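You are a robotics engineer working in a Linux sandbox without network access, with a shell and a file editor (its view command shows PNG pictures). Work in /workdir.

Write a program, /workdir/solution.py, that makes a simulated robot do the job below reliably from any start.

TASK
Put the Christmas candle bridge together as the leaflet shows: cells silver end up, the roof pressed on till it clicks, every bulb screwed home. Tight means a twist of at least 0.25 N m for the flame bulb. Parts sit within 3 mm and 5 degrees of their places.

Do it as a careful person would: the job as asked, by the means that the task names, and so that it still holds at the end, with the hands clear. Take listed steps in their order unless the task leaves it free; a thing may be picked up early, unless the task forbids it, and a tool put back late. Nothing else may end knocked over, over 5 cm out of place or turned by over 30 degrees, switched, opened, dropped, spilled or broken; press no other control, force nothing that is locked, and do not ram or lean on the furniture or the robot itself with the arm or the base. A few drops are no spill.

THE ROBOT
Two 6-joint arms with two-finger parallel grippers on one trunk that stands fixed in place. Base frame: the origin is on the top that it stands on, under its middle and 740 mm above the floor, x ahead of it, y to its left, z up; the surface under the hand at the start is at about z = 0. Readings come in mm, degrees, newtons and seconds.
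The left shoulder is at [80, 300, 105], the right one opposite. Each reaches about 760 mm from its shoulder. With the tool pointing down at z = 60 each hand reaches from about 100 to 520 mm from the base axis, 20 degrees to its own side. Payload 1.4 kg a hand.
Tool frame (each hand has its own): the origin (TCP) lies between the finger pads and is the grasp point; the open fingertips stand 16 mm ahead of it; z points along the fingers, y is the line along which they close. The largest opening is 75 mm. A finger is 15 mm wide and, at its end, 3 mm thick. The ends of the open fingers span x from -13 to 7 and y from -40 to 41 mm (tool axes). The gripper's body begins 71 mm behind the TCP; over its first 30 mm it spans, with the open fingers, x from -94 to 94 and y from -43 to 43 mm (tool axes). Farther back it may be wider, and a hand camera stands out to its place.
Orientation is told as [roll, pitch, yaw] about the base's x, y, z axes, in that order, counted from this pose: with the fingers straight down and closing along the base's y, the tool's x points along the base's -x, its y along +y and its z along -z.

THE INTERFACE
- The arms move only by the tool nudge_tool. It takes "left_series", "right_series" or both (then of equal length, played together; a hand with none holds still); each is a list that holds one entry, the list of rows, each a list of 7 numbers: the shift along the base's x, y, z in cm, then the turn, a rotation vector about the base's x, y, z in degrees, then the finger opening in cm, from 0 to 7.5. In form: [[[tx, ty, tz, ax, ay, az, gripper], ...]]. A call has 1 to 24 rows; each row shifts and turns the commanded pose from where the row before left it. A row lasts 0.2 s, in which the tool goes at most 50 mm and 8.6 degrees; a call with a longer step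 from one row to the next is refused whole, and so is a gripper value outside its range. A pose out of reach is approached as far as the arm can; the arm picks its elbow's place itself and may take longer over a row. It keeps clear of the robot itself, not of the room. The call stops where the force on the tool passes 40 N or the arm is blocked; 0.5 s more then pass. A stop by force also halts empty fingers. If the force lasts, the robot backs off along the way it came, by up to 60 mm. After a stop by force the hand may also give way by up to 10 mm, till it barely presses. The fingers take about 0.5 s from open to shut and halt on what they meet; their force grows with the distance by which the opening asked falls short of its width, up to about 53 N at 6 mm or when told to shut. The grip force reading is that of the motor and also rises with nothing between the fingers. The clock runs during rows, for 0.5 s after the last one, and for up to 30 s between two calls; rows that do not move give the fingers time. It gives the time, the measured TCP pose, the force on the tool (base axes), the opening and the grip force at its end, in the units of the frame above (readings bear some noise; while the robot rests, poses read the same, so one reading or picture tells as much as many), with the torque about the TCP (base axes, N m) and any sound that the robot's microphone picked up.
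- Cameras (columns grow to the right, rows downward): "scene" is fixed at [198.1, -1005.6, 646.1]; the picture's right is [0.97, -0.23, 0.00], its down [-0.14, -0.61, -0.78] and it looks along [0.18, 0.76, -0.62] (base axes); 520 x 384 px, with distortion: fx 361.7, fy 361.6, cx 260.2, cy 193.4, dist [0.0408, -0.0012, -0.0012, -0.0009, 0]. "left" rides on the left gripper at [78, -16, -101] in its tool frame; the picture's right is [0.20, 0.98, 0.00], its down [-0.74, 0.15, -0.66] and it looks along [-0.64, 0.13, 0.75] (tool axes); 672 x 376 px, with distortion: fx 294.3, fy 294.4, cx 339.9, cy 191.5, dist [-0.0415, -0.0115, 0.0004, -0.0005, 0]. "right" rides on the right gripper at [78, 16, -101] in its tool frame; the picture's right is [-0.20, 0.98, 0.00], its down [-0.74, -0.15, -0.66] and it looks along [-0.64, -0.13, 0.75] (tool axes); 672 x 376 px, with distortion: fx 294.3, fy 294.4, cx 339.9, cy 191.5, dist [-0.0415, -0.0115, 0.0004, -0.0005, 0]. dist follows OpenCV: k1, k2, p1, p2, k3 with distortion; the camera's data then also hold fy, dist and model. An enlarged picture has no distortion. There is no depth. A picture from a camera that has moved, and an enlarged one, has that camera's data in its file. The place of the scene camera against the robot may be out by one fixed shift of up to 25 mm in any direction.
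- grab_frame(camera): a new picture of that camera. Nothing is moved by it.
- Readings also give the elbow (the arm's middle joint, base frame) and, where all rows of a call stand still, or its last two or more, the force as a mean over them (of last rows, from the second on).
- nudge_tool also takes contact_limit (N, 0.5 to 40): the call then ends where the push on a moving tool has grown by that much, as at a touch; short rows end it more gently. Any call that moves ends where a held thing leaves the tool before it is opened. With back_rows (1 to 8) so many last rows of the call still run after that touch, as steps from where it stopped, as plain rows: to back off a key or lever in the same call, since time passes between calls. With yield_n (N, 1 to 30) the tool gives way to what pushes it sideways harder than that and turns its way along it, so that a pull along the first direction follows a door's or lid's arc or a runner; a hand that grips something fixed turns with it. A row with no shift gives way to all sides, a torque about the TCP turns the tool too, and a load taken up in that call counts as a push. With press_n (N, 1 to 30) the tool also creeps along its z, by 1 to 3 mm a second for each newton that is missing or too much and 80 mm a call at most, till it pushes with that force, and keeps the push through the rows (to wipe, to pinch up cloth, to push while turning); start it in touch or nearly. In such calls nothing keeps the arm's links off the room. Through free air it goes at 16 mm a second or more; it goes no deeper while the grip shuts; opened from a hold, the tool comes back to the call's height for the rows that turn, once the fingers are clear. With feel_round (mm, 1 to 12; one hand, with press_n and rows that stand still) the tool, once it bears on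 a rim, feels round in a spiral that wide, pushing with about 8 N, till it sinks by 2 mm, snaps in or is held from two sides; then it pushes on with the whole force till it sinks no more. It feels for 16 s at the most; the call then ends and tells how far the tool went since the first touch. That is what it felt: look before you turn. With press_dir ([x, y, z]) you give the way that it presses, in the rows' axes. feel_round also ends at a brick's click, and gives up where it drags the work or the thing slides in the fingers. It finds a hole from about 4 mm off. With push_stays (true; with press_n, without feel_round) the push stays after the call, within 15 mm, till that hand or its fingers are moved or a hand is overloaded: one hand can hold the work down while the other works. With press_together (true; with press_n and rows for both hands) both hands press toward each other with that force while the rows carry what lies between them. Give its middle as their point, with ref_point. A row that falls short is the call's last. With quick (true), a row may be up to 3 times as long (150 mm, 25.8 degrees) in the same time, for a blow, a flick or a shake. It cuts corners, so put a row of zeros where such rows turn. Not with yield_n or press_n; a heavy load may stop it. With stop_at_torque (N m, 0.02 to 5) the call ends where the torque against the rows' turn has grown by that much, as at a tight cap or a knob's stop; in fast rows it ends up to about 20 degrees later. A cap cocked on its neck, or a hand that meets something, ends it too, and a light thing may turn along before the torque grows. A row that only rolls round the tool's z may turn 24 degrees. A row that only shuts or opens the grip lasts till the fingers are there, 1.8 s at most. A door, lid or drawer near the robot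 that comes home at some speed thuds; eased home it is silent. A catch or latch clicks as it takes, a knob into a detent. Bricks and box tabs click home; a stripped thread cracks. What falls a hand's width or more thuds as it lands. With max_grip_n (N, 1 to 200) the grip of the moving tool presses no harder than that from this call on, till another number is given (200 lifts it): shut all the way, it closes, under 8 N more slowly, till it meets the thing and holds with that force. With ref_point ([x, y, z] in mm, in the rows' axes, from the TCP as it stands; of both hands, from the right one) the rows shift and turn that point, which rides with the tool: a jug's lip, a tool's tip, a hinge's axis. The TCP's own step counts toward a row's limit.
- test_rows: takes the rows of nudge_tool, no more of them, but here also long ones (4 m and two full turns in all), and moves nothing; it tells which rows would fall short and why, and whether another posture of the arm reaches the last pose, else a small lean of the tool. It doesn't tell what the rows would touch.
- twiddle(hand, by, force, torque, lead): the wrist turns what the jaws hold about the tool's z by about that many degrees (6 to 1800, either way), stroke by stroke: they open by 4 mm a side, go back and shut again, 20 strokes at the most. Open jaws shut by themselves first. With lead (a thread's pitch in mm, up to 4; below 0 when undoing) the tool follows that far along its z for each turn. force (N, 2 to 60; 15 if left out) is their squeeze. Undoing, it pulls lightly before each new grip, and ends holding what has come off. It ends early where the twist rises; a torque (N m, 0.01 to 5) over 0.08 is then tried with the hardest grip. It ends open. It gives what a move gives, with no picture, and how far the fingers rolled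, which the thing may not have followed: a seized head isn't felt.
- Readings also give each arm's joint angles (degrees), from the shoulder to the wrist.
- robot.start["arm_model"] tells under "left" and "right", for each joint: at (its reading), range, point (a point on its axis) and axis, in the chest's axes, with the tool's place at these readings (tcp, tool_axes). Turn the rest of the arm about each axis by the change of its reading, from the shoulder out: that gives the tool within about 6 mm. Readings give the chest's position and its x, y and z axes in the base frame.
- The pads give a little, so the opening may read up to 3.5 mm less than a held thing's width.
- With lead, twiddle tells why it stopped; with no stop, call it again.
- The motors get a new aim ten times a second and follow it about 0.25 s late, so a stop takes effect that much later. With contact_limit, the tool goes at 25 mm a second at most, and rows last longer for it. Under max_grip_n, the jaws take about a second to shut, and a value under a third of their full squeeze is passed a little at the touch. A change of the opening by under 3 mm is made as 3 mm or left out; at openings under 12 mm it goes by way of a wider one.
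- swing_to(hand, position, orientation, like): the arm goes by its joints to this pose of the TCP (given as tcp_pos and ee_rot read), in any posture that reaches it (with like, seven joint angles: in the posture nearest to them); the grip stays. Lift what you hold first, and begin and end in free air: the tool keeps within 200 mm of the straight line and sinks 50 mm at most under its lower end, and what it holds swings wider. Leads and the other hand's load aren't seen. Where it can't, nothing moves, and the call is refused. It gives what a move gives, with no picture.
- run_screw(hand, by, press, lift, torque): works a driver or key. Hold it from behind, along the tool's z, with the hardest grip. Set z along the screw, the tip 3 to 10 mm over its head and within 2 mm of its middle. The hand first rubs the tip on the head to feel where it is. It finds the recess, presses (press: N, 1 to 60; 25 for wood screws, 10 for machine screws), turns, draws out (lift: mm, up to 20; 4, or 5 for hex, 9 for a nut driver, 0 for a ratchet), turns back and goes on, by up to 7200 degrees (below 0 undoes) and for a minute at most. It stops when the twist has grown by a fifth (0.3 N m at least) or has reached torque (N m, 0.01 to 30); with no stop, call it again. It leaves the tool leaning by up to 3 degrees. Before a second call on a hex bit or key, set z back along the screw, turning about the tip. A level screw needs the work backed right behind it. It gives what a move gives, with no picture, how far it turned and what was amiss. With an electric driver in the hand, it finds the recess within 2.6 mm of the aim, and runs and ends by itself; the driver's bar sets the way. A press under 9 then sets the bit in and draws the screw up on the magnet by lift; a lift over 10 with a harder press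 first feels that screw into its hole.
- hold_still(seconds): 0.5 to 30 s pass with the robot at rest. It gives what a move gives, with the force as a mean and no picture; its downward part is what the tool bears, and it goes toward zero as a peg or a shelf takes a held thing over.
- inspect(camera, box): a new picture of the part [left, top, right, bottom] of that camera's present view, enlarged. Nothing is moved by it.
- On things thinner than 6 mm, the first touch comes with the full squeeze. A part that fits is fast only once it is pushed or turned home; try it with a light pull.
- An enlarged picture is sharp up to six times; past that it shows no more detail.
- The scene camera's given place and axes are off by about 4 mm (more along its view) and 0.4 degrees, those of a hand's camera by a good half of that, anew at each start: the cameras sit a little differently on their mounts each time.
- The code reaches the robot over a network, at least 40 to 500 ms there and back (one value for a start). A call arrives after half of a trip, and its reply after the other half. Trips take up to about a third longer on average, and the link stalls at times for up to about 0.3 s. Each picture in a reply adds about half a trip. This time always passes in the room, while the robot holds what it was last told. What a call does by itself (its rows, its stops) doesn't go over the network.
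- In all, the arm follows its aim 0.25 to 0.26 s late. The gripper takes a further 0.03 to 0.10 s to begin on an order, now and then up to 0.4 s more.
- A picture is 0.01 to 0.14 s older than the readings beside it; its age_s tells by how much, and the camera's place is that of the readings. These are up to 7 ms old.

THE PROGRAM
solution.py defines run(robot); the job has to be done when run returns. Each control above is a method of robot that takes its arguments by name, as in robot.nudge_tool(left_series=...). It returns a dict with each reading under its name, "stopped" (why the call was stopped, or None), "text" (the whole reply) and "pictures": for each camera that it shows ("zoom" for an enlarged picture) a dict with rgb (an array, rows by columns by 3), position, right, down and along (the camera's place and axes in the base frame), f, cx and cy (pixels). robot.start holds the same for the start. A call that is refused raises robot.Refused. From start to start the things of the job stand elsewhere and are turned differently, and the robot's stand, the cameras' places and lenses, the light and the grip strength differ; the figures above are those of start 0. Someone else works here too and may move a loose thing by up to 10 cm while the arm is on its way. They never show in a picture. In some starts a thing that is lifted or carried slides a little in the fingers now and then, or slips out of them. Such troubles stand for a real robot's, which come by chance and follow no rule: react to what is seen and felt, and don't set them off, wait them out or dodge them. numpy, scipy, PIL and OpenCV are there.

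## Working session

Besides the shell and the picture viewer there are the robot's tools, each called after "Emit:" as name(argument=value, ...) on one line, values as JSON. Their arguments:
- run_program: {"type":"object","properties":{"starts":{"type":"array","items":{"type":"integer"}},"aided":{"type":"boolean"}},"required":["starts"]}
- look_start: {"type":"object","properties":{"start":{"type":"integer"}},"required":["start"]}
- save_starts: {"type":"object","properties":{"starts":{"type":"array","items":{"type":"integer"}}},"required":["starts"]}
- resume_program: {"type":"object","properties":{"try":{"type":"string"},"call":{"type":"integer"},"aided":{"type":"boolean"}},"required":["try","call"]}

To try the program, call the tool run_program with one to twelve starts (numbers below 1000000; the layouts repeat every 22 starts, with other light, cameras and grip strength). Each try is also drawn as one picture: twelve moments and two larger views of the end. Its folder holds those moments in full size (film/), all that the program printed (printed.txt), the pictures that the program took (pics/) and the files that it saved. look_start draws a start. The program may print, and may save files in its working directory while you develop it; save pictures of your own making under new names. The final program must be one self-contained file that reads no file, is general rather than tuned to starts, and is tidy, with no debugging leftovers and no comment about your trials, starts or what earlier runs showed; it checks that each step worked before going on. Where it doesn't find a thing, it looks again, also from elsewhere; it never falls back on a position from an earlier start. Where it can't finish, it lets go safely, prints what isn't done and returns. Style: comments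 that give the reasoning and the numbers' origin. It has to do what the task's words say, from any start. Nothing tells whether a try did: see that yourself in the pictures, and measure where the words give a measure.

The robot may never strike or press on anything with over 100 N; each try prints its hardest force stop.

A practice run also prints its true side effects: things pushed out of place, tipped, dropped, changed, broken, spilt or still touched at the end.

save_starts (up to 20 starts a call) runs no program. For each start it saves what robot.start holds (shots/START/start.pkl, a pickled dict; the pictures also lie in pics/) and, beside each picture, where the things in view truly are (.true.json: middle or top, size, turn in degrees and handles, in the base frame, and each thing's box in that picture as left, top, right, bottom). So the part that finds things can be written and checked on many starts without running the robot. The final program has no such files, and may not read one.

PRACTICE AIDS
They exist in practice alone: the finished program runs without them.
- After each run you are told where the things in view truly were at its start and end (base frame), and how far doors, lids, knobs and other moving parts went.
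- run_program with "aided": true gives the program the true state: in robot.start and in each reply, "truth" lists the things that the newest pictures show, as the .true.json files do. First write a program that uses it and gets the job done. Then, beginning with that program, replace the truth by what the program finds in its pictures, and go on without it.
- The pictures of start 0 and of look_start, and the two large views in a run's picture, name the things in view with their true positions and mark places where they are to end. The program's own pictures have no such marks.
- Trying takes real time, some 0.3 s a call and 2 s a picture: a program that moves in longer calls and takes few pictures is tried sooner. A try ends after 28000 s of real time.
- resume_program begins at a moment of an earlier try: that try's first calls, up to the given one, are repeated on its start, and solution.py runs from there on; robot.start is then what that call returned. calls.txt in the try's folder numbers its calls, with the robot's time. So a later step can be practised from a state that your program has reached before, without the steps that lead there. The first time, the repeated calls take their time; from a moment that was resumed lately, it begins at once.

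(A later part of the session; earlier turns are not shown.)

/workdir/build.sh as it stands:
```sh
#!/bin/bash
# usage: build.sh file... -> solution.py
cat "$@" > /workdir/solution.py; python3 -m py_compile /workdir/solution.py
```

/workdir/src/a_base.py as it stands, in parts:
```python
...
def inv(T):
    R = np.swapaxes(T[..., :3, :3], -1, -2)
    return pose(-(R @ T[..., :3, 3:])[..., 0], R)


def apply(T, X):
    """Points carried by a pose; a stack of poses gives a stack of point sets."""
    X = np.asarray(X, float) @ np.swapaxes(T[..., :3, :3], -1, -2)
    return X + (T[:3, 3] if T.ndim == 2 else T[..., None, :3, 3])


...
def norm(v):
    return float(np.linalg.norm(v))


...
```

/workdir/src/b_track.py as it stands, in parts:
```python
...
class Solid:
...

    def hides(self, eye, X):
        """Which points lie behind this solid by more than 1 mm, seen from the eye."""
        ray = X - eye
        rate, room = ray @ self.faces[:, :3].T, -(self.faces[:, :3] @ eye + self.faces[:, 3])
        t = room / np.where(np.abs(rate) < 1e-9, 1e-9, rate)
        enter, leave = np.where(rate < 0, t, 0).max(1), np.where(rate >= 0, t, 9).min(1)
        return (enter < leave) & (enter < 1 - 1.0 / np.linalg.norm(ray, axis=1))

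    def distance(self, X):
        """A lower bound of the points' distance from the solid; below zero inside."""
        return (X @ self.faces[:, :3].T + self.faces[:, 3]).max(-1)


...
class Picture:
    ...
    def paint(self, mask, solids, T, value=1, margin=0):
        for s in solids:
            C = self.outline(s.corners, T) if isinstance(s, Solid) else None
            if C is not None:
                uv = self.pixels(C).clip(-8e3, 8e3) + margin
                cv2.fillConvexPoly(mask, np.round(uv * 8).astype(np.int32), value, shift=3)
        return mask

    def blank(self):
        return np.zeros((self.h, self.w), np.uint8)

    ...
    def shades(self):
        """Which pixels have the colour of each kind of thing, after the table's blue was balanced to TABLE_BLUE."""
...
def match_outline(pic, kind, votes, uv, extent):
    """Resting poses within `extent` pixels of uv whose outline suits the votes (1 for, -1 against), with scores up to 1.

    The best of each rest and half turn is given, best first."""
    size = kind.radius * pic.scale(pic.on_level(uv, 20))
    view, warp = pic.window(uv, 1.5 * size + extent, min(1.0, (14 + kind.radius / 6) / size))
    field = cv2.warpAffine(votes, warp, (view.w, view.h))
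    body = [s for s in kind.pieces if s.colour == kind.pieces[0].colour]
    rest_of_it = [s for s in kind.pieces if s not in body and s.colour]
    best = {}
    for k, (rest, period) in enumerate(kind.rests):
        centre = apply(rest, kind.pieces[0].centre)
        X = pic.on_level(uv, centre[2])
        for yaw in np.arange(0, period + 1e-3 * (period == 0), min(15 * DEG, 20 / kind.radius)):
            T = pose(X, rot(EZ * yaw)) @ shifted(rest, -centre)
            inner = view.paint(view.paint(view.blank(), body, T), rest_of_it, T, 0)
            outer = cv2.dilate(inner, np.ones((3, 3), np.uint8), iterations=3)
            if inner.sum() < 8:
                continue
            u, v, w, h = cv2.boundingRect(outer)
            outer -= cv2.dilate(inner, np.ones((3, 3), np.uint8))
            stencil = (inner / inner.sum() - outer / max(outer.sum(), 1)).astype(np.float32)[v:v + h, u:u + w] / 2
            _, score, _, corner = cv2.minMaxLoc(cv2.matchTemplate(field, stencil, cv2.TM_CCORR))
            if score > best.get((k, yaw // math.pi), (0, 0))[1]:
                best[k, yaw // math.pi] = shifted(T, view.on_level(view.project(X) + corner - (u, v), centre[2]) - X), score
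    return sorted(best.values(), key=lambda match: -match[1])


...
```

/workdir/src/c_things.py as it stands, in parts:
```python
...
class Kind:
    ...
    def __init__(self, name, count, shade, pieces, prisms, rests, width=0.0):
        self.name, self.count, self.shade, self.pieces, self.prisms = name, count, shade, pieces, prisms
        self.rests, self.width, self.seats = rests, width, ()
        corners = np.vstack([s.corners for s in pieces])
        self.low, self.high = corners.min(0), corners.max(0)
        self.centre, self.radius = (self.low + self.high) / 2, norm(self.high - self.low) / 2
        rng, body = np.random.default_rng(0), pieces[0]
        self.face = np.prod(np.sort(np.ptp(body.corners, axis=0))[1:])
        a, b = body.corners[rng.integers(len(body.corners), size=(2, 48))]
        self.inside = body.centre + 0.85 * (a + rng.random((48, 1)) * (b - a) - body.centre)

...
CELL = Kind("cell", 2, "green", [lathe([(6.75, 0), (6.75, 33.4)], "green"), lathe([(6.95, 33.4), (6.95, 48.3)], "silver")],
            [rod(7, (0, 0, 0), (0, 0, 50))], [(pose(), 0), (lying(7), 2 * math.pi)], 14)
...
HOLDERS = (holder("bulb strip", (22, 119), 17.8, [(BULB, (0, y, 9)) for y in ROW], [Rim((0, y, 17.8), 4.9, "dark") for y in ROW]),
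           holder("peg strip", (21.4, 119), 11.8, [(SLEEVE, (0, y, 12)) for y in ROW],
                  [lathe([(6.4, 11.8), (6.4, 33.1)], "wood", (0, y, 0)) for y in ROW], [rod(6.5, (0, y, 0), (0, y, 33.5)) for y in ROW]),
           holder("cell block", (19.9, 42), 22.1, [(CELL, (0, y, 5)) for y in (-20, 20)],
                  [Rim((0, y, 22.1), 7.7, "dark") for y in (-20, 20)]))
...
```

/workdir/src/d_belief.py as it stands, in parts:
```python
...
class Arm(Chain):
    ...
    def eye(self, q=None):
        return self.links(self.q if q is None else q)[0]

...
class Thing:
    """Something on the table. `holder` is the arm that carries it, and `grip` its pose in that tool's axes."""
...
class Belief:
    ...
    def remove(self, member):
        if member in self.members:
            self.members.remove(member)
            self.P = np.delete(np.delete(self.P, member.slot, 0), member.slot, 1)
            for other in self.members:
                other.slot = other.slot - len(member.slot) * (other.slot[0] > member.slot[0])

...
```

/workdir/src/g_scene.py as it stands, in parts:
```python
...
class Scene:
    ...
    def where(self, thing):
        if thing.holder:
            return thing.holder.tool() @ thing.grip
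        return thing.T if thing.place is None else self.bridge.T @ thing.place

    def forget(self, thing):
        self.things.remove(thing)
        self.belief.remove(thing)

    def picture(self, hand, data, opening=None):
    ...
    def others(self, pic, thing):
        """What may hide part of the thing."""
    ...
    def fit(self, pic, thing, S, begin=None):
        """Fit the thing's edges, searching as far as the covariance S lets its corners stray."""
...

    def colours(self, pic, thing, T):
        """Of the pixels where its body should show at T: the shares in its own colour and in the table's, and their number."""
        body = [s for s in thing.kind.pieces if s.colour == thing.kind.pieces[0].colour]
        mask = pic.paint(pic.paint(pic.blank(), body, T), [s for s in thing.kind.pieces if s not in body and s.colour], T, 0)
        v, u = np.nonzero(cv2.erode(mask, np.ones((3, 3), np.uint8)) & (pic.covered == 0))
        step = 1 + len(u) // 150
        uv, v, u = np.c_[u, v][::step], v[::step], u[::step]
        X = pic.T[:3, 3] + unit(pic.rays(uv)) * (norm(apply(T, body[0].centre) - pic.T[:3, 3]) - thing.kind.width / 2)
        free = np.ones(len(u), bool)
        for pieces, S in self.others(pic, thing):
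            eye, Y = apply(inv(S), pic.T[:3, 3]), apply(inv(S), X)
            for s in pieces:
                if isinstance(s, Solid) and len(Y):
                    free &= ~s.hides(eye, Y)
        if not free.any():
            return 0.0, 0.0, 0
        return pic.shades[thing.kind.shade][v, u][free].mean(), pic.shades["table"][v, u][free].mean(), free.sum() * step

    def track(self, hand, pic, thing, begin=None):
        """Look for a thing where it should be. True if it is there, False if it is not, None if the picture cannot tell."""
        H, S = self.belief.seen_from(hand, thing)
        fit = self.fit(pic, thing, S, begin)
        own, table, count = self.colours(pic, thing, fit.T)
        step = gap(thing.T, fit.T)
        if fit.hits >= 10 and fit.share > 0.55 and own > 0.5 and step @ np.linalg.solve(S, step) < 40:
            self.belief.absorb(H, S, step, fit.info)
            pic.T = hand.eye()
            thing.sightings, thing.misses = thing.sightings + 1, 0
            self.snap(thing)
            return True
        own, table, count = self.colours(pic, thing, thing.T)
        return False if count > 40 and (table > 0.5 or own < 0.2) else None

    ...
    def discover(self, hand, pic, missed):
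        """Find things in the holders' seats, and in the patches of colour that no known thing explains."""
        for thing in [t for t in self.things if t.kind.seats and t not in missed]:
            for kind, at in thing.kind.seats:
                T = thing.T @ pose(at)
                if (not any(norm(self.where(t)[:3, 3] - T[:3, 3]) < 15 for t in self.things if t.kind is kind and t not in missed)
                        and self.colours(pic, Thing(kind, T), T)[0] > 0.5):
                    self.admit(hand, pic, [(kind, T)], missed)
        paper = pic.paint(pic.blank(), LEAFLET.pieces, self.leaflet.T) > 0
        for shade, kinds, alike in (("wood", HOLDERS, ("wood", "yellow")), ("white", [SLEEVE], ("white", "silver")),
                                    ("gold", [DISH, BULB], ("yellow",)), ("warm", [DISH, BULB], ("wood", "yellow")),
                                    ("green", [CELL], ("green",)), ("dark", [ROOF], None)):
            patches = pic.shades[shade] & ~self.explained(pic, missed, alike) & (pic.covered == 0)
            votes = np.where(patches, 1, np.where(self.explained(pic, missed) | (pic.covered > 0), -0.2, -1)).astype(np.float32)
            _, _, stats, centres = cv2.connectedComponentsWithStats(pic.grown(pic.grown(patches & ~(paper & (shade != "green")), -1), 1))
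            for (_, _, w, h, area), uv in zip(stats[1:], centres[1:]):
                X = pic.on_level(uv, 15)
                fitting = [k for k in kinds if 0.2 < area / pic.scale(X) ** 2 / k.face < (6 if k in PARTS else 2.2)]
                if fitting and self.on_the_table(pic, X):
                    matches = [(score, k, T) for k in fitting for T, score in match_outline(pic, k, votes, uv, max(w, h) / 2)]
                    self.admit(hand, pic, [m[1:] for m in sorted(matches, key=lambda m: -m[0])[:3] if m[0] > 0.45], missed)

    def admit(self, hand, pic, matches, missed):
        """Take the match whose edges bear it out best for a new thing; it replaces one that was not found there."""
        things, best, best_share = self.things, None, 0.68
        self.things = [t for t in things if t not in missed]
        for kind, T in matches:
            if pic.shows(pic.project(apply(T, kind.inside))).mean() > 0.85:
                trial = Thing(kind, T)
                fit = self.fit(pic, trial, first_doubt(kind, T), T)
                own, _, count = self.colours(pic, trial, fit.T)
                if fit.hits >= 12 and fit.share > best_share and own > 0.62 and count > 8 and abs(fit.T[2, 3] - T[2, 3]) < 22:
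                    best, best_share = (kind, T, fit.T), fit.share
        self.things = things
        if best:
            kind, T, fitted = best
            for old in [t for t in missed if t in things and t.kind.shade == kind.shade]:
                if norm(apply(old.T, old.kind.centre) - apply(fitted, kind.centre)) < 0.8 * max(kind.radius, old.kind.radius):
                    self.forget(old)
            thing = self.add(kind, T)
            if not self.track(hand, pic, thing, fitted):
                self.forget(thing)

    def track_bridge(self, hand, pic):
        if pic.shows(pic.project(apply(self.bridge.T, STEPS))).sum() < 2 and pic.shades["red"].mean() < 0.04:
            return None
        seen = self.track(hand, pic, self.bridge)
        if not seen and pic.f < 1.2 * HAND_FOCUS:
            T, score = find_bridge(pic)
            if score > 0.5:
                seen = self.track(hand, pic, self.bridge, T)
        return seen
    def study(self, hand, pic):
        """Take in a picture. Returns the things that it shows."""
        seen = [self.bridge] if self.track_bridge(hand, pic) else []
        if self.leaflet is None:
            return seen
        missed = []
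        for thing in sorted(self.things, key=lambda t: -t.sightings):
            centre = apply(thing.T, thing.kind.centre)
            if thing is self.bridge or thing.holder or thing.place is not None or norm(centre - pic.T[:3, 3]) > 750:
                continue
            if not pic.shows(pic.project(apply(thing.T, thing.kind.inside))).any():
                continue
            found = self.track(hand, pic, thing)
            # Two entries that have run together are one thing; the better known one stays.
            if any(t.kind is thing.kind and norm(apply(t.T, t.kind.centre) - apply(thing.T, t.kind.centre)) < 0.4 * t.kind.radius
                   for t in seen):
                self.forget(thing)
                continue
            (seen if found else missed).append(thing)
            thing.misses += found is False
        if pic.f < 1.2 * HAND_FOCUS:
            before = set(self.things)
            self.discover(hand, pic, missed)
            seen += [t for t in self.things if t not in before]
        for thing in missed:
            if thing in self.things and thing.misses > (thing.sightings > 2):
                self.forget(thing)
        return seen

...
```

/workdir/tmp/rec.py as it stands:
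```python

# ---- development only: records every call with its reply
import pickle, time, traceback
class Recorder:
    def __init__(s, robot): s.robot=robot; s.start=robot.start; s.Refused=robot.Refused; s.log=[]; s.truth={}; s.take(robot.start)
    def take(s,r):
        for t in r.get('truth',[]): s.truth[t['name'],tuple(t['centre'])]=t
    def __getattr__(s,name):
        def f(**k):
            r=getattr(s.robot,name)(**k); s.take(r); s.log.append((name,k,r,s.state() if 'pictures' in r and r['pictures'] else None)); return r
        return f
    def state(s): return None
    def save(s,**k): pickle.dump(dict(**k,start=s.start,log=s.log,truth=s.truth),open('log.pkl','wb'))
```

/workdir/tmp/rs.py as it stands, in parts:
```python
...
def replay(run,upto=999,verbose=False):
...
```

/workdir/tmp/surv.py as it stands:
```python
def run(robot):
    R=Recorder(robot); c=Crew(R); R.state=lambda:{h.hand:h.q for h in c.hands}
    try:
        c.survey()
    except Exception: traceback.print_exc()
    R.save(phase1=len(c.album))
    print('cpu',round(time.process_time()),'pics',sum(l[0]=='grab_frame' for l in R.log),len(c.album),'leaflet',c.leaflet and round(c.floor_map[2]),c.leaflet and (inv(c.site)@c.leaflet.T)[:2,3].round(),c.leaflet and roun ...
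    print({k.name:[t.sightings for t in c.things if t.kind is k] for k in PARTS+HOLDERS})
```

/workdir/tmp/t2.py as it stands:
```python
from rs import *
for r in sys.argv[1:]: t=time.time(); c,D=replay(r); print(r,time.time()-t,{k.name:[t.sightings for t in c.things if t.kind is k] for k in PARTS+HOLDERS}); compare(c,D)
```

```bash
cd /workdir; python3 - <<'E'
s=open('/workdir/src/b_track.py').read()
a=s.index('    def hides(self'); b=s.index('    def distance(self')
s=s[:a]+'''    def entry(self, eye, rays):
        """After how many of its own lengths each ray from the eye enters this solid; infinite if it passes by."""
        rate, room = rays @ self.faces[:, :3].T, -(self.faces[:, :3] @ eye + self.faces[:, 3])
        t = room / np.where(np.abs(rate) < 1e-9, 1e-9, rate)
        enter, leave = np.where(rate < 0, t, 0).max(1), np.where(rate >= 0, t, np.inf).min(1)
        return np.where(enter < leave, enter, np.inf)

    def hides(self, eye, X):
        """Which points lie behind this solid by more than 1 mm, seen from the eye."""
        return self.entry(eye, X - eye) < 1 - 1.0 / np.linalg.norm(X - eye, axis=1)

'''+s[b:]
s=s.replace('''    body = [s for s in kind.pieces if s.colour == kind.pieces[0].colour]
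    rest_of_it = [s for s in kind.pieces if s not in body and s.colour]
''','''    trim = [s for s in kind.pieces if s not in kind.body and s.colour]
''').replace("view.paint(view.paint(view.blank(), body, T), rest_of_it, T, 0)","view.paint(view.paint(view.blank(), kind.body, T), trim, T, 0)")
open('/workdir/src/b_track.py','w').write(s)
s=open('/workdir/src/c_things.py').read()
s=s.replace("for y in (-20, 20)","for y in (-21, 21)").replace('''        corners = np.vstack([s.corners for s in pieces])
''','''        self.body = [s for s in pieces if s.colour == pieces[0].colour]
        corners = np.vstack([s.corners for s in pieces])
''')
open('/workdir/src/c_things.py','w').write(s)
s=open('/workdir/src/g_scene.py').read()
a=s.index('    def colours'); b=s.index('    def track(self')
s=s[:a]+'''    def colours(self, pic, thing, T):
        """Of the pixels where its body should show at T: the shares in its own colour and in the table's, and their number."""
        mask = cv2.erode(pic.paint(pic.blank(), thing.kind.body, T), np.ones((3, 3), np.uint8))
        v, u = np.nonzero(mask & (pic.covered == 0))
        step = 1 + len(u) // 150
        v, u = v[::step], u[::step]
        rays, depth = pic.rays(np.c_[u, v]), np.full((2, len(u)), np.inf)
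        for pieces, S in [(thing.kind.pieces, T), *self.others(pic, thing)]:
            for s in pieces:
                if isinstance(s, Solid):
                    row = int(S is not T or s not in thing.kind.body)
                    depth[row] = np.minimum(depth[row], s.entry(apply(inv(S), pic.T[:3, 3]), rays @ S[:3, :3]))
        v, u = v[depth[0] < depth[1]], u[depth[0] < depth[1]]
        if len(u) == 0:
            return 0.0, 0.0, 0
        return pic.shades[thing.kind.shade][v, u].mean(), pic.shades["table"][v, u].mean(), len(u) * step

'''+s[b:]
a=s.index('            # Two entries that have run'); b=s.index('            (seen if found else missed)')
s=s[:a]+s[b:]
s=s.replace('''                self.forget(thing)
        return seen

    def find_leaflet''','''                self.forget(thing)
        # Where two entries have run together, the smaller or less seen one was the other thing, or a part of it.
        seen.sort(key=lambda t: (-t.kind.radius, -t.sightings))
        for k, thing in enumerate(seen):
            core = apply(thing.T, thing.kind.pieces[0].centre * (0.5 if thing.kind in HOLDERS else 1))
            if any(t.kind.shade == thing.kind.shade and t.kind.pieces[0].distance(apply(inv(t.T), core)) < -2 for t in seen[:k]):
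                self.forget(thing)
        return [t for t in seen if t in self.things]

    def find_leaflet''')
s=s.replace('''    def forget(self, thing):
        self.things.remove(thing)
''','''    def forget(self, thing):
        if thing in self.things:
            self.things.remove(thing)
''').replace("if thing in self.things and thing.misses >","if thing.misses >")
open('/workdir/src/g_scene.py','w').write(s)
E
./py tmp/t2.py 014_start{1,10,4,20};  ./build.sh src/{a_base,b_track,c_things,d_belief,e_room,f_move,g_scene,h_crew}.py tmp/rec.py tmp/surv.py; ls -la runs/014_start1/log.pkl; df -h /workdir | tail -1
```

```text
014_start1 10.867713451385498 {'cell': [17, 1], 'roof': [14], 'dish': [17, 16, 14, 15, 18], 'sleeve': [19, 14, 15, 14, 14], 'bulb': [10, 11, 12, 11, 11], 'bulb strip': [20], 'peg strip': [21], 'cell block': [19]}
  median err 0.8 unconfirmed [('cell', 1)] extra [('roof', 14, array([ 311., -570.,    0.])), ('bulb', 11, array([ 279., -669.,   10.]))]
014_start10 10.479838371276855 {'cell': [14, 5], 'roof': [8], 'dish': [12, 15, 14, 14, 7], 'sleeve': [16, 7, 9, 9, 5], 'bulb': [12, 16, 15, 15, 12], 'bulb strip': [12], 'peg strip': [15], 'cell block': [18]}
  median err 1.1 unconfirmed [] extra [('roof', 8, array([157., -95.,  -0.]))]
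014_start4 11.159486532211304 {'cell': [10, 5], 'roof': [8], 'dish': [18, 16, 17, 14, 18], 'sleeve': [20, 16, 16, 16, 14], 'bulb': [9, 14, 7, 5, 3], 'bulb strip': [12], 'peg strip': [25], 'cell block': [15]}
  median err 0.7 unconfirmed [] extra [('bulb', 7, array([ 346., -731.,   10.])), ('roof', 8, array([ 214., -715.,    0.]))]
014_start20 7.186140298843384 {'cell': [6, 7], 'roof': [4], 'dish': [11, 12, 11, 17, 12], 'sleeve': [11, 10, 11, 14, 8], 'bulb': [7, 7, 11, 7, 9], 'bulb strip': [9], 'peg strip': [18], 'cell block': [11]}
  median err 1.0 unconfirmed [] extra [('roof', 4, array([ 566., -598.,    0.]))]
-rw-r--r-- 1 agent agent 47519821 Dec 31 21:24 runs/014_start1/log.pkl
/dev/vda        252G  2.5G   79G   4% /
```

```bash
cd /workdir; python3 - <<'E'
s=open('/workdir/src/g_scene.py').read()
s=s.replace("self.colours(pic, Thing(kind, T), T)[0] > 0.5","self.colours(pic, Thing(kind, T), T)[0] > 0.3")
s=s.replace("""                if fit.hits >= 12 and fit.share > best_share and own > 0.62 and count > 8 and abs(fit.T[2, 3] - T[2, 3]) < 22:""",
"""                pure = own > (0.35 if kind is CELL else 0.62)  # a cell is so slim that its surroundings bleed into it
                if fit.hits >= 12 and fit.share > best_share and pure and count > 8 and abs(fit.T[2, 3] - T[2, 3]) < 22:""")
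s=s.replace("fit.share > 0.55 and own > 0.5","fit.share > 0.55 and own > 0.35").replace("(table > 0.5 or own < 0.2)","(table > 0.5 or own < 0.2 * (thing.kind is not CELL))")
open('/workdir/src/g_scene.py','w').write(s)
E
./py tmp/t2.py 014_start1;  ./build.sh src/{a_base,b_track,c_things,d_belief,e_room,f_move,g_scene,h_crew}.py tmp/rec.py tmp/surv.py
```

```text
014_start1 10.791375875473022 {'cell': [17, 5], 'roof': [15], 'dish': [17, 16, 14, 15, 18], 'sleeve': [20, 14, 15, 14, 14], 'bulb': [11, 12, 11, 11, 8], 'bulb strip': [20], 'peg strip': [21], 'cell block': [19]}
  median err 0.8 unconfirmed [] extra [('roof', 15, array([ 311., -570.,    0.])), ('bulb', 11, array([ 279., -668.,   10.]))]
```

Emit:
run_program(starts=[0,2,3,5,7,8,9,11,12], aided=true)

```text
start 0: the program ran to its end; ended at 312 s after 134 calls; force stops 0; side effects: none; picture: runs/015_start0/film.png
truly, at the start (base frame, mm): drip dish middle [259.0, 197.0, 6.0], turned 6.0 degrees; candle sleeve middle [231.0, 22.0, 31.0], turned -140.0 degrees; drip dish middle [602.0, 72.0, 6.0], turned -150.0 degrees; candle sleeve middle [349.0, 116.0, 31.0], turned 28.0 degrees; drip dish middle [277.0, 119.0, 6.0], turned -6.0 degrees; candle sleeve middle [289.0, 69.0, 31.0], turned 10.0 degrees; drip dish middle [178.0, -178.0, 6.0], turned 67.0 degrees; candle sleeve middle [210.0, 101.0, 31.0], turned 149.0 degrees; drip dish middle [484.0, -174.0, 6.0], turned -148.0 degrees; candle sleeve middle [218.0, -77.0, 31.0], turned -45.0 degrees; green cell middle [472.0, -322.0, 25.0], turned 45.0 degrees; green cell middle [200.0, -475.0, 25.0], turned -53.0 degrees; flame bulb middle [349.0, -586.0, 10.0], turned 82.0 degrees; flame bulb middle [312.0, -457.0, 10.0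], turned -82.0 degrees; flame bulb middle [171.0, -389.0, 10.0], turned -153.0 degrees; flame bulb middle [220.0, -535.0, 10.0], turned -28.0 degrees
truly, at the end (base frame, mm): drip dish middle [259.0, 197.0, 6.0], turned 6.0 degrees; candle sleeve middle [231.0, 22.0, 31.0], turned -140.0 degrees; drip dish middle [602.0, 72.0, 6.0], turned -150.0 degrees; candle sleeve middle [349.0, 116.0, 31.0], turned 28.0 degrees; drip dish middle [277.0, 119.0, 6.0], turned -6.0 degrees; candle sleeve middle [289.0, 69.0, 31.0], turned 10.0 degrees; drip dish middle [178.0, -178.0, 6.0], turned 67.0 degrees; candle sleeve middle [210.0, 101.0, 31.0], turned 149.0 degrees; drip dish middle [484.0, -174.0, 6.0], turned -148.0 degrees; candle sleeve middle [218.0, -77.0, 31.0], turned -45.0 degrees; green cell middle [472.0, -322.0, 25.0], turned 45.0 degrees; green cell middle [200.0, -475.0, 25.0], turned -53.0 degrees; flame bulb middle [349.0, -586.0, 10.0], turned 82.0 degrees; flame bulb middle [312.0, -457.0, 10.0], turned -82.0 degrees; flame bulb middle [171.0, -389.0, 10.0], turned -153.0 degrees; flame bulb middle [220.0, -535.0, 10.0], turned -28.0 degrees
cpu 14 pics 55 14 leaflet 766 [ 136. -276.] 2
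{'cell': [6], 'roof': [6], 'dish': [12, 10, 13, 12, 10], 'sleeve': [11, 4, 9, 11, 10, 8], 'bulb': [7, 7, 11, 6, 8], 'bulb strip': [7], 'peg strip': [18], 'cell block': [13]}

start 2: the program ran to its end; ended at 117 s after 52 calls; force stops 0; side effects: none; picture: runs/015_start2/film.png
truly, at the start (base frame, mm): drip dish middle [287.0, 371.0, 6.0], turned -163.0 degrees; candle sleeve middle [328.0, 340.0, 10.0], turned 55.0 degrees; drip dish middle [453.0, 471.0, 6.0], turned -10.0 degrees; candle sleeve middle [278.0, 430.0, 31.0], turned -17.0 degrees; drip dish middle [270.0, 239.0, 6.0], turned 39.0 degrees; candle sleeve middle [449.0, 378.0, 31.0], turned 68.0 degrees; drip dish middle [232.0, -13.0, 6.0], turned 107.0 degrees; candle sleeve middle [174.0, 466.0, 31.0], turned -6.0 degrees; drip dish middle [119.0, -74.0, 6.0], turned 53.0 degrees; candle sleeve middle [192.0, 313.0, 31.0], turned -11.0 degrees; green cell middle [285.0, 51.0, 25.0], turned 78.0 degrees; green cell middle [329.0, -492.0, 25.0], turned -5.0 degrees; flame bulb middle [269.0, -270.0, 10.0], turned -149.0 degrees; flame bulb middle [349.0, -396.0, 10.0], turned -1.0 degrees; flame bulb middle [411.0, -519.0, 10.0], turned -66.0 degrees; flame bulb middle [229.0, -248.0, 10.0], turned 7.0 degrees
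truly, at the end (base frame, mm): drip dish middle [287.0, 371.0, 6.0], turned -163.0 degrees; candle sleeve middle [328.0, 340.0, 10.0], turned 55.0 degrees; drip dish middle [453.0, 471.0, 6.0], turned -10.0 degrees; candle sleeve middle [278.0, 430.0, 31.0], turned -17.0 degrees; drip dish middle [270.0, 239.0, 6.0], turned 39.0 degrees; candle sleeve middle [449.0, 378.0, 31.0], turned 68.0 degrees; drip dish middle [232.0, -13.0, 6.0], turned 107.0 degrees; candle sleeve middle [174.0, 466.0, 31.0], turned -6.0 degrees; drip dish middle [119.0, -74.0, 6.0], turned 53.0 degrees; candle sleeve middle [192.0, 313.0, 31.0], turned -11.0 degrees; green cell middle [285.0, 51.0, 25.0], turned 78.0 degrees; green cell middle [329.0, -492.0, 25.0], turned -5.0 degrees; flame bulb middle [269.0, -270.0, 10.0], turned -149.0 degrees; flame bulb middle [349.0, -396.0, 10.0], turned -1.0 degrees; flame bulb middle [411.0, -519.0, 10.0], turned -66.0 degrees; flame bulb middle [229.0, -248.0, 10.0], turned 7.0 degrees
cpu 7 pics 20 14 leaflet 769 [ 136. -282.] 2
{'cell': [3, 5], 'roof': [3], 'dish': [9, 4, 5, 7, 5, 1], 'sleeve': [7, 7, 4, 4, 3], 'bulb': [5, 6, 4, 5, 3], 'bulb strip': [11], 'peg strip': [11], 'cell block': [6]}

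start 3: the program ran to its end; ended at 270 s after 131 calls; force stops 0; side effects: none; picture: runs/015_start3/film.png
truly, at the start (base frame, mm): drip dish middle [551.0, 459.0, 6.0], turned 33.0 degrees; candle sleeve middle [314.0, 320.0, 31.0], turned 101.0 degrees; drip dish middle [523.0, 325.0, 6.0], turned -39.0 degrees; candle sleeve middle [278.0, 442.0, 31.0], turned -16.0 degrees; drip dish middle [213.0, 395.0, 6.0], turned 111.0 degrees; candle sleeve middle [452.0, 339.0, 31.0], turned 12.0 degrees; drip dish middle [113.0, 184.0, 6.0], turned -130.0 degrees; candle sleeve middle [269.0, 337.0, 31.0], turned -40.0 degrees; drip dish middle [260.0, 178.0, 6.0], turned 98.0 degrees; candle sleeve middle [339.0, 587.0, 31.0], turned -154.0 degrees; green cell middle [250.0, 129.0, 25.0], turned 110.0 degrees; green cell middle [323.0, -214.0, 25.0], turned -139.0 degrees; flame bulb middle [433.0, -127.0, 10.0], turned 118.0 degrees; flame bulb middle [443.0, -395.0, 10.0], turned 11.0 degrees; flame bulb middle [456.0, -319.0, 10.0], turned 125.0 degrees; flame bulb middle [290.0, -374.0, 10.0], turned 10.0 degrees
truly, at the end (base frame, mm): drip dish middle [551.0, 459.0, 6.0], turned 33.0 degrees; candle sleeve middle [314.0, 320.0, 31.0], turned 101.0 degrees; drip dish middle [523.0, 325.0, 6.0], turned -39.0 degrees; candle sleeve middle [278.0, 442.0, 31.0], turned -16.0 degrees; drip dish middle [213.0, 395.0, 6.0], turned 111.0 degrees; candle sleeve middle [452.0, 339.0, 31.0], turned 12.0 degrees; drip dish middle [113.0, 184.0, 6.0], turned -130.0 degrees; candle sleeve middle [269.0, 337.0, 31.0], turned -40.0 degrees; drip dish middle [260.0, 178.0, 6.0], turned 98.0 degrees; candle sleeve middle [339.0, 587.0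, 31.0], turned -154.0 degrees; green cell middle [250.0, 129.0, 25.0], turned 110.0 degrees; green cell middle [323.0, -214.0, 25.0], turned -139.0 degrees; flame bulb middle [433.0, -127.0, 10.0], turned 118.0 degrees; flame bulb middle [443.0, -395.0, 10.0], turned 11.0 degrees; flame bulb middle [456.0, -319.0, 10.0], turned 125.0 degrees; flame bulb middle [290.0, -374.0, 10.0], turned 10.0 degrees
cpu 14 pics 55 14 leaflet 793 [ 112. -234.] -6
{'cell': [6], 'roof': [10], 'dish': [12, 20, 16, 12, 10], 'sleeve': [18, 9, 9, 8, 4], 'bulb': [13, 11, 8, 8, 10], 'bulb strip': [], 'peg strip': [15, 13], 'cell block': [15]}

start 5: the program ran to its end; ended at 126 s after 55 calls; force stops 0; side effects: none; picture: runs/015_start5/film.png
truly, at the start (base frame, mm): drip dish middle [299.0, 280.0, 6.0], turned -161.0 degrees; candle sleeve middle [565.0, 71.0, 31.0], turned -169.0 degrees; drip dish middle [76.0, 112.0, 6.0], turned -167.0 degrees; drip dish middle [465.0, 284.0, 6.0], turned -132.0 degrees; candle sleeve middle [375.0, 37.0, 43.0], turned -52.0 degrees; drip dish middle [570.0, 40.0, 6.0], turned -117.0 degrees; candle sleeve middle [375.0, 316.0, 31.0], turned 56.0 degrees; drip dish middle [223.0, 56.0, 6.0], turned -65.0 degrees; candle sleeve middle [229.0, 114.0, 31.0], turned 30.0 degrees; green cell middle [128.0, -111.0, 25.0], turned -48.0 degrees; green cell middle [246.0, -271.0, 25.0], turned -98.0 degrees; flame bulb middle [182.0, -379.0, 10.0], turned 45.0 degrees; flame bulb middle [377.0, -682.0, 10.0], turned -23.0 degrees; flame bulb middle [388.0, -741.0, 10.0], turned -162.0 degrees; flame bulb middle [319.0, -449.0, 10.0], turned 155.0 degrees; flame bulb middle [458.0, -700.0, 10.0], turned -51.0 degrees
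truly, at the end (base frame, mm): drip dish middle [299.0, 280.0, 6.0], turned -161.0 degrees; candle sleeve middle [565.0, 71.0, 31.0], turned -169.0 degrees; drip dish middle [76.0, 112.0, 6.0], turned -167.0 degrees; candle sleeve middle [281.0, -26.0, 31.0], turned -70.0 degrees; drip dish middle [465.0, 284.0, 6.0], turned -132.0 degrees; candle sleeve middle [375.0, 37.0, 43.0], turned -52.0 degrees; drip dish middle [570.0, 40.0, 6.0], turned -117.0 degrees; candle sleeve middle [375.0, 316.0, 31.0], turned 56.0 degrees; drip dish middle [223.0, 56.0, 6.0], turned -65.0 degrees; candle sleeve middle [229.0, 114.0, 31.0], turned 30.0 degrees; green cell middle [128.0, -111.0, 25.0], turned -48.0 degrees; green cell middle [246.0, -271.0, 25.0], turned -98.0 degrees; flame bulb middle [182.0, -379.0, 10.0], turned 45.0 degrees; flame bulb middle [377.0, -682.0, 10.0], turned -23.0 degrees; flame bulb middle [388.0, -741.0, 10.0], turned -162.0 degrees; flame bulb middle [319.0, -449.0, 10.0], turned 155.0 degrees
cpu 8 pics 21 14 leaflet 721 [ 148. -282.] 2
{'cell': [7, 5], 'roof': [6], 'dish': [6, 4, 4, 8, 5], 'sleeve': [6, 8, 1, 5, 5, 4], 'bulb': [7, 5, 4, 2, 5, 3], 'bulb strip': [], 'peg strip': [5, 4, 2], 'cell block': [6]}

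start 7: the program ran to its end; ended at 136 s after 55 calls; force stops 0; side effects: none; picture: runs/015_start7/film.png
truly, at the start (base frame, mm): drip dish middle [262.0, 169.0, 6.0], turned -91.0 degrees; candle sleeve middle [333.0, 53.0, 31.0], turned 41.0 degrees; drip dish middle [262.0, -260.0, 6.0], turned 167.0 degrees; candle sleeve middle [249.0, 94.0, 31.0], turned -99.0 degrees; drip dish middle [146.0, 130.0, 6.0], turned 51.0 degrees; candle sleeve middle [193.0, -89.0, 31.0], turned 73.0 degrees; drip dish middle [383.0, 239.0, 6.0], turned 56.0 degrees; candle sleeve middle [459.0, 156.0, 31.0], turned -178.0 degrees; drip dish middle [262.0, -75.0, 6.0], turned -87.0 degrees; candle sleeve middle [451.0, 75.0, 31.0], turned 133.0 degrees; green cell middle [188.0, -305.0, 25.0], turned -105.0 degrees; green cell middle [154.0, -429.0, 25.0], turned -136.0 degrees; flame bulb middle [301.0, -747.0, 10.0], turned -89.0 degrees; flame bulb middle [283.0, -628.0, 10.0], turned -42.0 degrees; flame bulb middle [445.0, -686.0, 10.0], turned -131.0 degrees; flame bulb middle [335.0, -540.0, 10.0], turned -40.0 degrees
truly, at the end (base frame, mm): drip dish middle [262.0, 169.0, 6.0], turned -91.0 degrees; candle sleeve middle [333.0, 53.0, 31.0], turned 41.0 degrees; drip dish middle [262.0, -260.0, 6.0], turned 167.0 degrees; candle sleeve middle [249.0, 94.0, 31.0], turned -99.0 degrees; drip dish middle [146.0, 130.0, 6.0], turned 51.0 degrees; candle sleeve middle [193.0, -89.0, 31.0], turned 73.0 degrees; drip dish middle [383.0, 239.0, 6.0], turned 56.0 degrees; green cell middle [188.0, -305.0, 25.0], turned -105.0 degrees; green cell middle [154.0, -429.0, 25.0], turned -136.0 degrees; flame bulb middle [301.0, -747.0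, 10.0], turned -89.0 degrees; flame bulb middle [283.0, -628.0, 10.0], turned -42.0 degrees; flame bulb middle [445.0, -686.0, 10.0], turned -131.0 degrees; flame bulb middle [335.0, -540.0, 10.0], turned -40.0 degrees; flame bulb middle [387.0, -818.0, 10.0], turned 160.0 degrees; cottage roof middle [126.0, -557.0, 21.0], turned 44.0 degrees; cell holder middle [255.0, -480.0, 11.0], turned -90.0 degrees
cpu 7 pics 20 14 leaflet 746 [ 112. -264.] -2
{'cell': [7, 3], 'roof': [3], 'dish': [8, 8, 1, 7, 7, 6], 'sleeve': [7, 6, 6, 6, 6], 'bulb': [4, 3, 3, 6, 6], 'bulb strip': [5], 'peg strip': [8], 'cell block': [7]}

start 8: the program ran to its end; ended at 319 s after 137 calls; force stops 0; side effects: none; picture: runs/015_start8/film.png
truly, at the start (base frame, mm): drip dish middle [605.0, 270.0, 6.0], turned 52.0 degrees; candle sleeve middle [379.0, 400.0, 31.0], turned -76.0 degrees; drip dish middle [289.0, 434.0, 6.0], turned 103.0 degrees; candle sleeve middle [450.0, 135.0, 10.0], turned -96.0 degrees; drip dish middle [288.0, 239.0, 6.0], turned 76.0 degrees; candle sleeve middle [206.0, 78.0, 31.0], turned -171.0 degrees; drip dish middle [93.0, 68.0, 6.0], turned -72.0 degrees; candle sleeve middle [187.0, 397.0, 31.0], turned -52.0 degrees; drip dish middle [245.0, 20.0, 6.0], turned 113.0 degrees; candle sleeve middle [169.0, 253.0, 31.0], turned 65.0 degrees; flame bulb middle [413.0, -595.0, 10.0], turned -63.0 degrees; flame bulb middle [450.0, -466.0, 10.0], turned -25.0 degrees; flame bulb middle [464.0, -561.0, 10.0], turned -169.0 degrees; flame bulb middle [339.0, -351.0, 10.0], turned -77.0 degrees; flame bulb middle [480.0, -378.0, 10.0], turned -1.0 degrees; cottage roof middle [308.0, -551.0, 21.0], turned 5.0 degrees
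truly, at the end (base frame, mm): drip dish middle [605.0, 270.0, 6.0], turned 52.0 degrees; candle sleeve middle [379.0, 400.0, 31.0], turned -76.0 degrees; drip dish middle [289.0, 434.0, 6.0], turned 103.0 degrees; candle sleeve middle [450.0, 135.0, 10.0], turned -96.0 degrees; drip dish middle [288.0, 239.0, 6.0], turned 76.0 degrees; candle sleeve middle [206.0, 78.0, 31.0], turned -171.0 degrees; drip dish middle [93.0, 68.0, 6.0], turned -72.0 degrees; candle sleeve middle [187.0, 397.0, 31.0], turned -52.0 degrees; drip dish middle [245.0, 20.0, 6.0], turned 113.0 degrees; candle sleeve middle [169.0, 253.0, 31.0], turned 65.0 degrees; green cell middle [162.0, -225.0, 25.0], turned 139.0 degrees; flame bulb middle [413.0, -595.0, 10.0], turned -63.0 degrees; flame bulb middle [450.0, -466.0, 10.0], turned -25.0 degrees; flame bulb middle [464.0, -561.0, 10.0], turned -169.0 degrees; flame bulb middle [339.0, -351.0, 10.0], turned -77.0 degrees; flame bulb middle [480.0, -378.0, 10.0], turned -1.0 degrees
cpu 14 pics 55 14 leaflet 742 [ 136. -318.] -2
{'cell': [12], 'roof': [2], 'dish': [10, 8, 10, 10, 8], 'sleeve': [13, 6, 8, 7, 8], 'bulb': [11, 11, 13, 7, 9], 'bulb strip': [18], 'peg strip': [15], 'cell block': [14]}

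start 9: the program ran to its end; ended at 104 s after 45 calls; force stops 0; side effects: none; picture: runs/015_start9/film.png
truly, at the start (base frame, mm): drip dish middle [228.0, 145.0, 6.0], turned -114.0 degrees; candle sleeve middle [259.0, -148.0, 31.0], turned 33.0 degrees; drip dish middle [591.0, -10.0, 6.0], turned 115.0 degrees; candle sleeve middle [451.0, 122.0, 10.0], turned 93.0 degrees; drip dish middle [493.0, 167.0, 6.0], turned -149.0 degrees; candle sleeve middle [468.0, 65.0, 31.0], turned -85.0 degrees; drip dish middle [214.0, -332.0, 6.0], turned 167.0 degrees; candle sleeve middle [259.0, -214.0, 31.0], turned -180.0 degrees; drip dish middle [234.0, -18.0, 6.0], turned 133.0 degrees; candle sleeve middle [257.0, 81.0, 31.0], turned -23.0 degrees; green cell middle [182.0, -246.0, 25.0], turned -50.0 degrees; green cell middle [207.0, -413.0, 25.0], turned -139.0 degrees; flame bulb middle [195.0, -598.0, 10.0], turned 159.0 degrees; flame bulb middle [203.0, -539.0, 10.0], turned 104.0 degrees; flame bulb middle [286.0, -365.0, 10.0], turned 80.0 degrees; flame bulb middle [487.0, -693.0, 10.0], turned -66.0 degrees
truly, at the end (base frame, mm): drip dish middle [228.0, 145.0, 6.0], turned -114.0 degrees; candle sleeve middle [259.0, -148.0, 31.0], turned 33.0 degrees; drip dish middle [591.0, -10.0, 6.0], turned 115.0 degrees; candle sleeve middle [451.0, 122.0, 10.0], turned 93.0 degrees; drip dish middle [493.0, 167.0, 6.0], turned -149.0 degrees; candle sleeve middle [468.0, 65.0, 31.0], turned -85.0 degrees; drip dish middle [214.0, -332.0, 6.0], turned 167.0 degrees; candle sleeve middle [259.0, -214.0, 31.0], turned -180.0 degrees; drip dish middle [234.0, -18.0, 6.0], turned 133.0 degrees; candle sleeve middle [257.0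, 81.0, 31.0], turned -23.0 degrees; green cell middle [182.0, -246.0, 25.0], turned -50.0 degrees; green cell middle [207.0, -413.0, 25.0], turned -139.0 degrees; flame bulb middle [195.0, -598.0, 10.0], turned 159.0 degrees; flame bulb middle [203.0, -539.0, 10.0], turned 104.0 degrees; flame bulb middle [286.0, -365.0, 10.0], turned 80.0 degrees; flame bulb middle [487.0, -693.0, 10.0], turned -66.0 degrees
cpu 6 pics 17 14 leaflet 718 [ 130. -324.] 2
{'cell': [5, 5], 'roof': [4], 'dish': [7, 6, 6, 2, 4, 7], 'sleeve': [6, 8, 7, 3, 5], 'bulb': [4, 3, 6, 3, 3], 'bulb strip': [], 'peg strip': [9, 5], 'cell block': [6]}

start 11: the program ran to its end; ended at 87 s after 45 calls; force stops 0; side effects: none; picture: runs/015_start11/film.png
truly, at the start (base frame, mm): drip dish middle [343.0, 276.0, 6.0], turned -79.0 degrees; candle sleeve middle [378.0, -64.0, 43.0], turned 112.0 degrees; drip dish middle [284.0, 147.0, 6.0], turned 67.0 degrees; candle sleeve middle [486.0, -186.0, 31.0], turned -71.0 degrees; drip dish middle [251.0, -122.0, 6.0], turned 66.0 degrees; candle sleeve middle [436.0, 2.0, 31.0], turned 140.0 degrees; drip dish middle [183.0, -42.0, 6.0], turned 158.0 degrees; candle sleeve middle [265.0, 77.0, 43.0], turned -100.0 degrees; drip dish middle [261.0, 61.0, 6.0], turned 123.0 degrees; candle sleeve middle [276.0, -63.0, 31.0], turned 27.0 degrees; green cell middle [167.0, -306.0, 25.0], turned -30.0 degrees; green cell middle [255.0, -785.0, 25.0], turned 177.0 degrees; flame bulb middle [347.0, -687.0, 10.0], turned 155.0 degrees; flame bulb middle [435.0, -547.0, 10.0], turned 133.0 degrees; flame bulb middle [264.0, -720.0, 10.0], turned 9.0 degrees; flame bulb middle [263.0, -606.0, 10.0], turned 112.0 degrees
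truly, at the end (base frame, mm): drip dish middle [343.0, 276.0, 6.0], turned -79.0 degrees; candle sleeve middle [378.0, -64.0, 43.0], turned 112.0 degrees; drip dish middle [284.0, 147.0, 6.0], turned 67.0 degrees; candle sleeve middle [486.0, -186.0, 31.0], turned -71.0 degrees; drip dish middle [251.0, -122.0, 6.0], turned 66.0 degrees; candle sleeve middle [436.0, 2.0, 31.0], turned 140.0 degrees; drip dish middle [183.0, -42.0, 6.0], turned 158.0 degrees; candle sleeve middle [276.0, -63.0, 31.0], turned 27.0 degrees; green cell middle [167.0, -306.0, 25.0], turned -30.0 degrees; green cell middle [255.0, -785.0, 25.0], turned 177.0 degrees; flame bulb middle [347.0, -687.0, 10.0], turned 155.0 degrees; flame bulb middle [435.0, -547.0, 10.0], turned 133.0 degrees; flame bulb middle [264.0, -720.0, 10.0], turned 9.0 degrees; flame bulb middle [263.0, -606.0, 10.0], turned 112.0 degrees; flame bulb middle [409.0, -588.0, 10.0], turned 117.0 degrees; cottage roof middle [91.0, -601.0, 21.0], turned 7.0 degrees
cpu 7 pics 18 14 leaflet 733 [ 100. -318.] -2
{'cell': [5, 5], 'roof': [3], 'dish': [6, 6, 7, 6, 5], 'sleeve': [7, 6, 8, 10, 4], 'bulb': [4, 4, 3, 5, 1, 3], 'bulb strip': [5], 'peg strip': [5], 'cell block': [5]}

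start 12: the program ran to its end; ended at 170 s after 72 calls; force stops 0; side effects: none; picture: runs/015_start12/film.png
truly, at the start (base frame, mm): drip dish middle [499.0, 310.0, 6.0], turned -133.0 degrees; candle sleeve middle [332.0, 181.0, 31.0], turned -169.0 degrees; drip dish middle [158.0, 64.0, 6.0], turned 21.0 degrees; candle sleeve middle [320.0, 400.0, 31.0], turned -101.0 degrees; drip dish middle [255.0, 61.0, 6.0], turned -110.0 degrees; candle sleeve middle [228.0, 293.0, 31.0], turned -63.0 degrees; drip dish middle [82.0, 169.0, 6.0], turned -144.0 degrees; candle sleeve middle [327.0, 355.0, 10.0], turned 90.0 degrees; drip dish middle [209.0, -119.0, 6.0], turned 167.0 degrees; candle sleeve middle [370.0, 245.0, 43.0], turned -37.0 degrees; green cell middle [189.0, -312.0, 25.0], turned -136.0 degrees; flame bulb middle [338.0, -611.0, 10.0], turned -89.0 degrees; flame bulb middle [433.0, -611.0, 10.0], turned 155.0 degrees; flame bulb middle [483.0, -409.0, 10.0], turned 142.0 degrees; flame bulb middle [340.0, -359.0, 10.0], turned 55.0 degrees; flame bulb middle [480.0, -459.0, 10.0], turned 180.0 degrees
truly, at the end (base frame, mm): drip dish middle [499.0, 310.0, 6.0], turned -133.0 degrees; candle sleeve middle [332.0, 181.0, 31.0], turned -169.0 degrees; drip dish middle [158.0, 64.0, 6.0], turned 21.0 degrees; candle sleeve middle [320.0, 400.0, 31.0], turned -101.0 degrees; drip dish middle [255.0, 61.0, 6.0], turned -110.0 degrees; candle sleeve middle [228.0, 293.0, 31.0], turned -63.0 degrees; drip dish middle [82.0, 169.0, 6.0], turned -144.0 degrees; candle sleeve middle [327.0, 355.0, 10.0], turned 90.0 degrees; candle sleeve middle [370.0, 245.0, 43.0], turned -37.0 degrees; green cell middle [247.0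, -204.0, 25.0], turned -133.0 degrees; green cell middle [189.0, -312.0, 25.0], turned -136.0 degrees; flame bulb middle [338.0, -611.0, 10.0], turned -89.0 degrees; flame bulb middle [433.0, -611.0, 10.0], turned 155.0 degrees; flame bulb middle [483.0, -409.0, 10.0], turned 142.0 degrees; flame bulb middle [340.0, -359.0, 10.0], turned 55.0 degrees; flame bulb middle [480.0, -459.0, 10.0], turned 180.0 degrees
cpu 9 pics 27 14 leaflet 725 [ 130. -240.] 2
{'cell': [6, 3], 'roof': [6], 'dish': [8, 9, 4, 8, 7], 'sleeve': [8, 8, 7, 8, 6], 'bulb': [9, 5, 9, 7, 3], 'bulb strip': [1], 'peg strip': [9], 'cell block': [9]}
```

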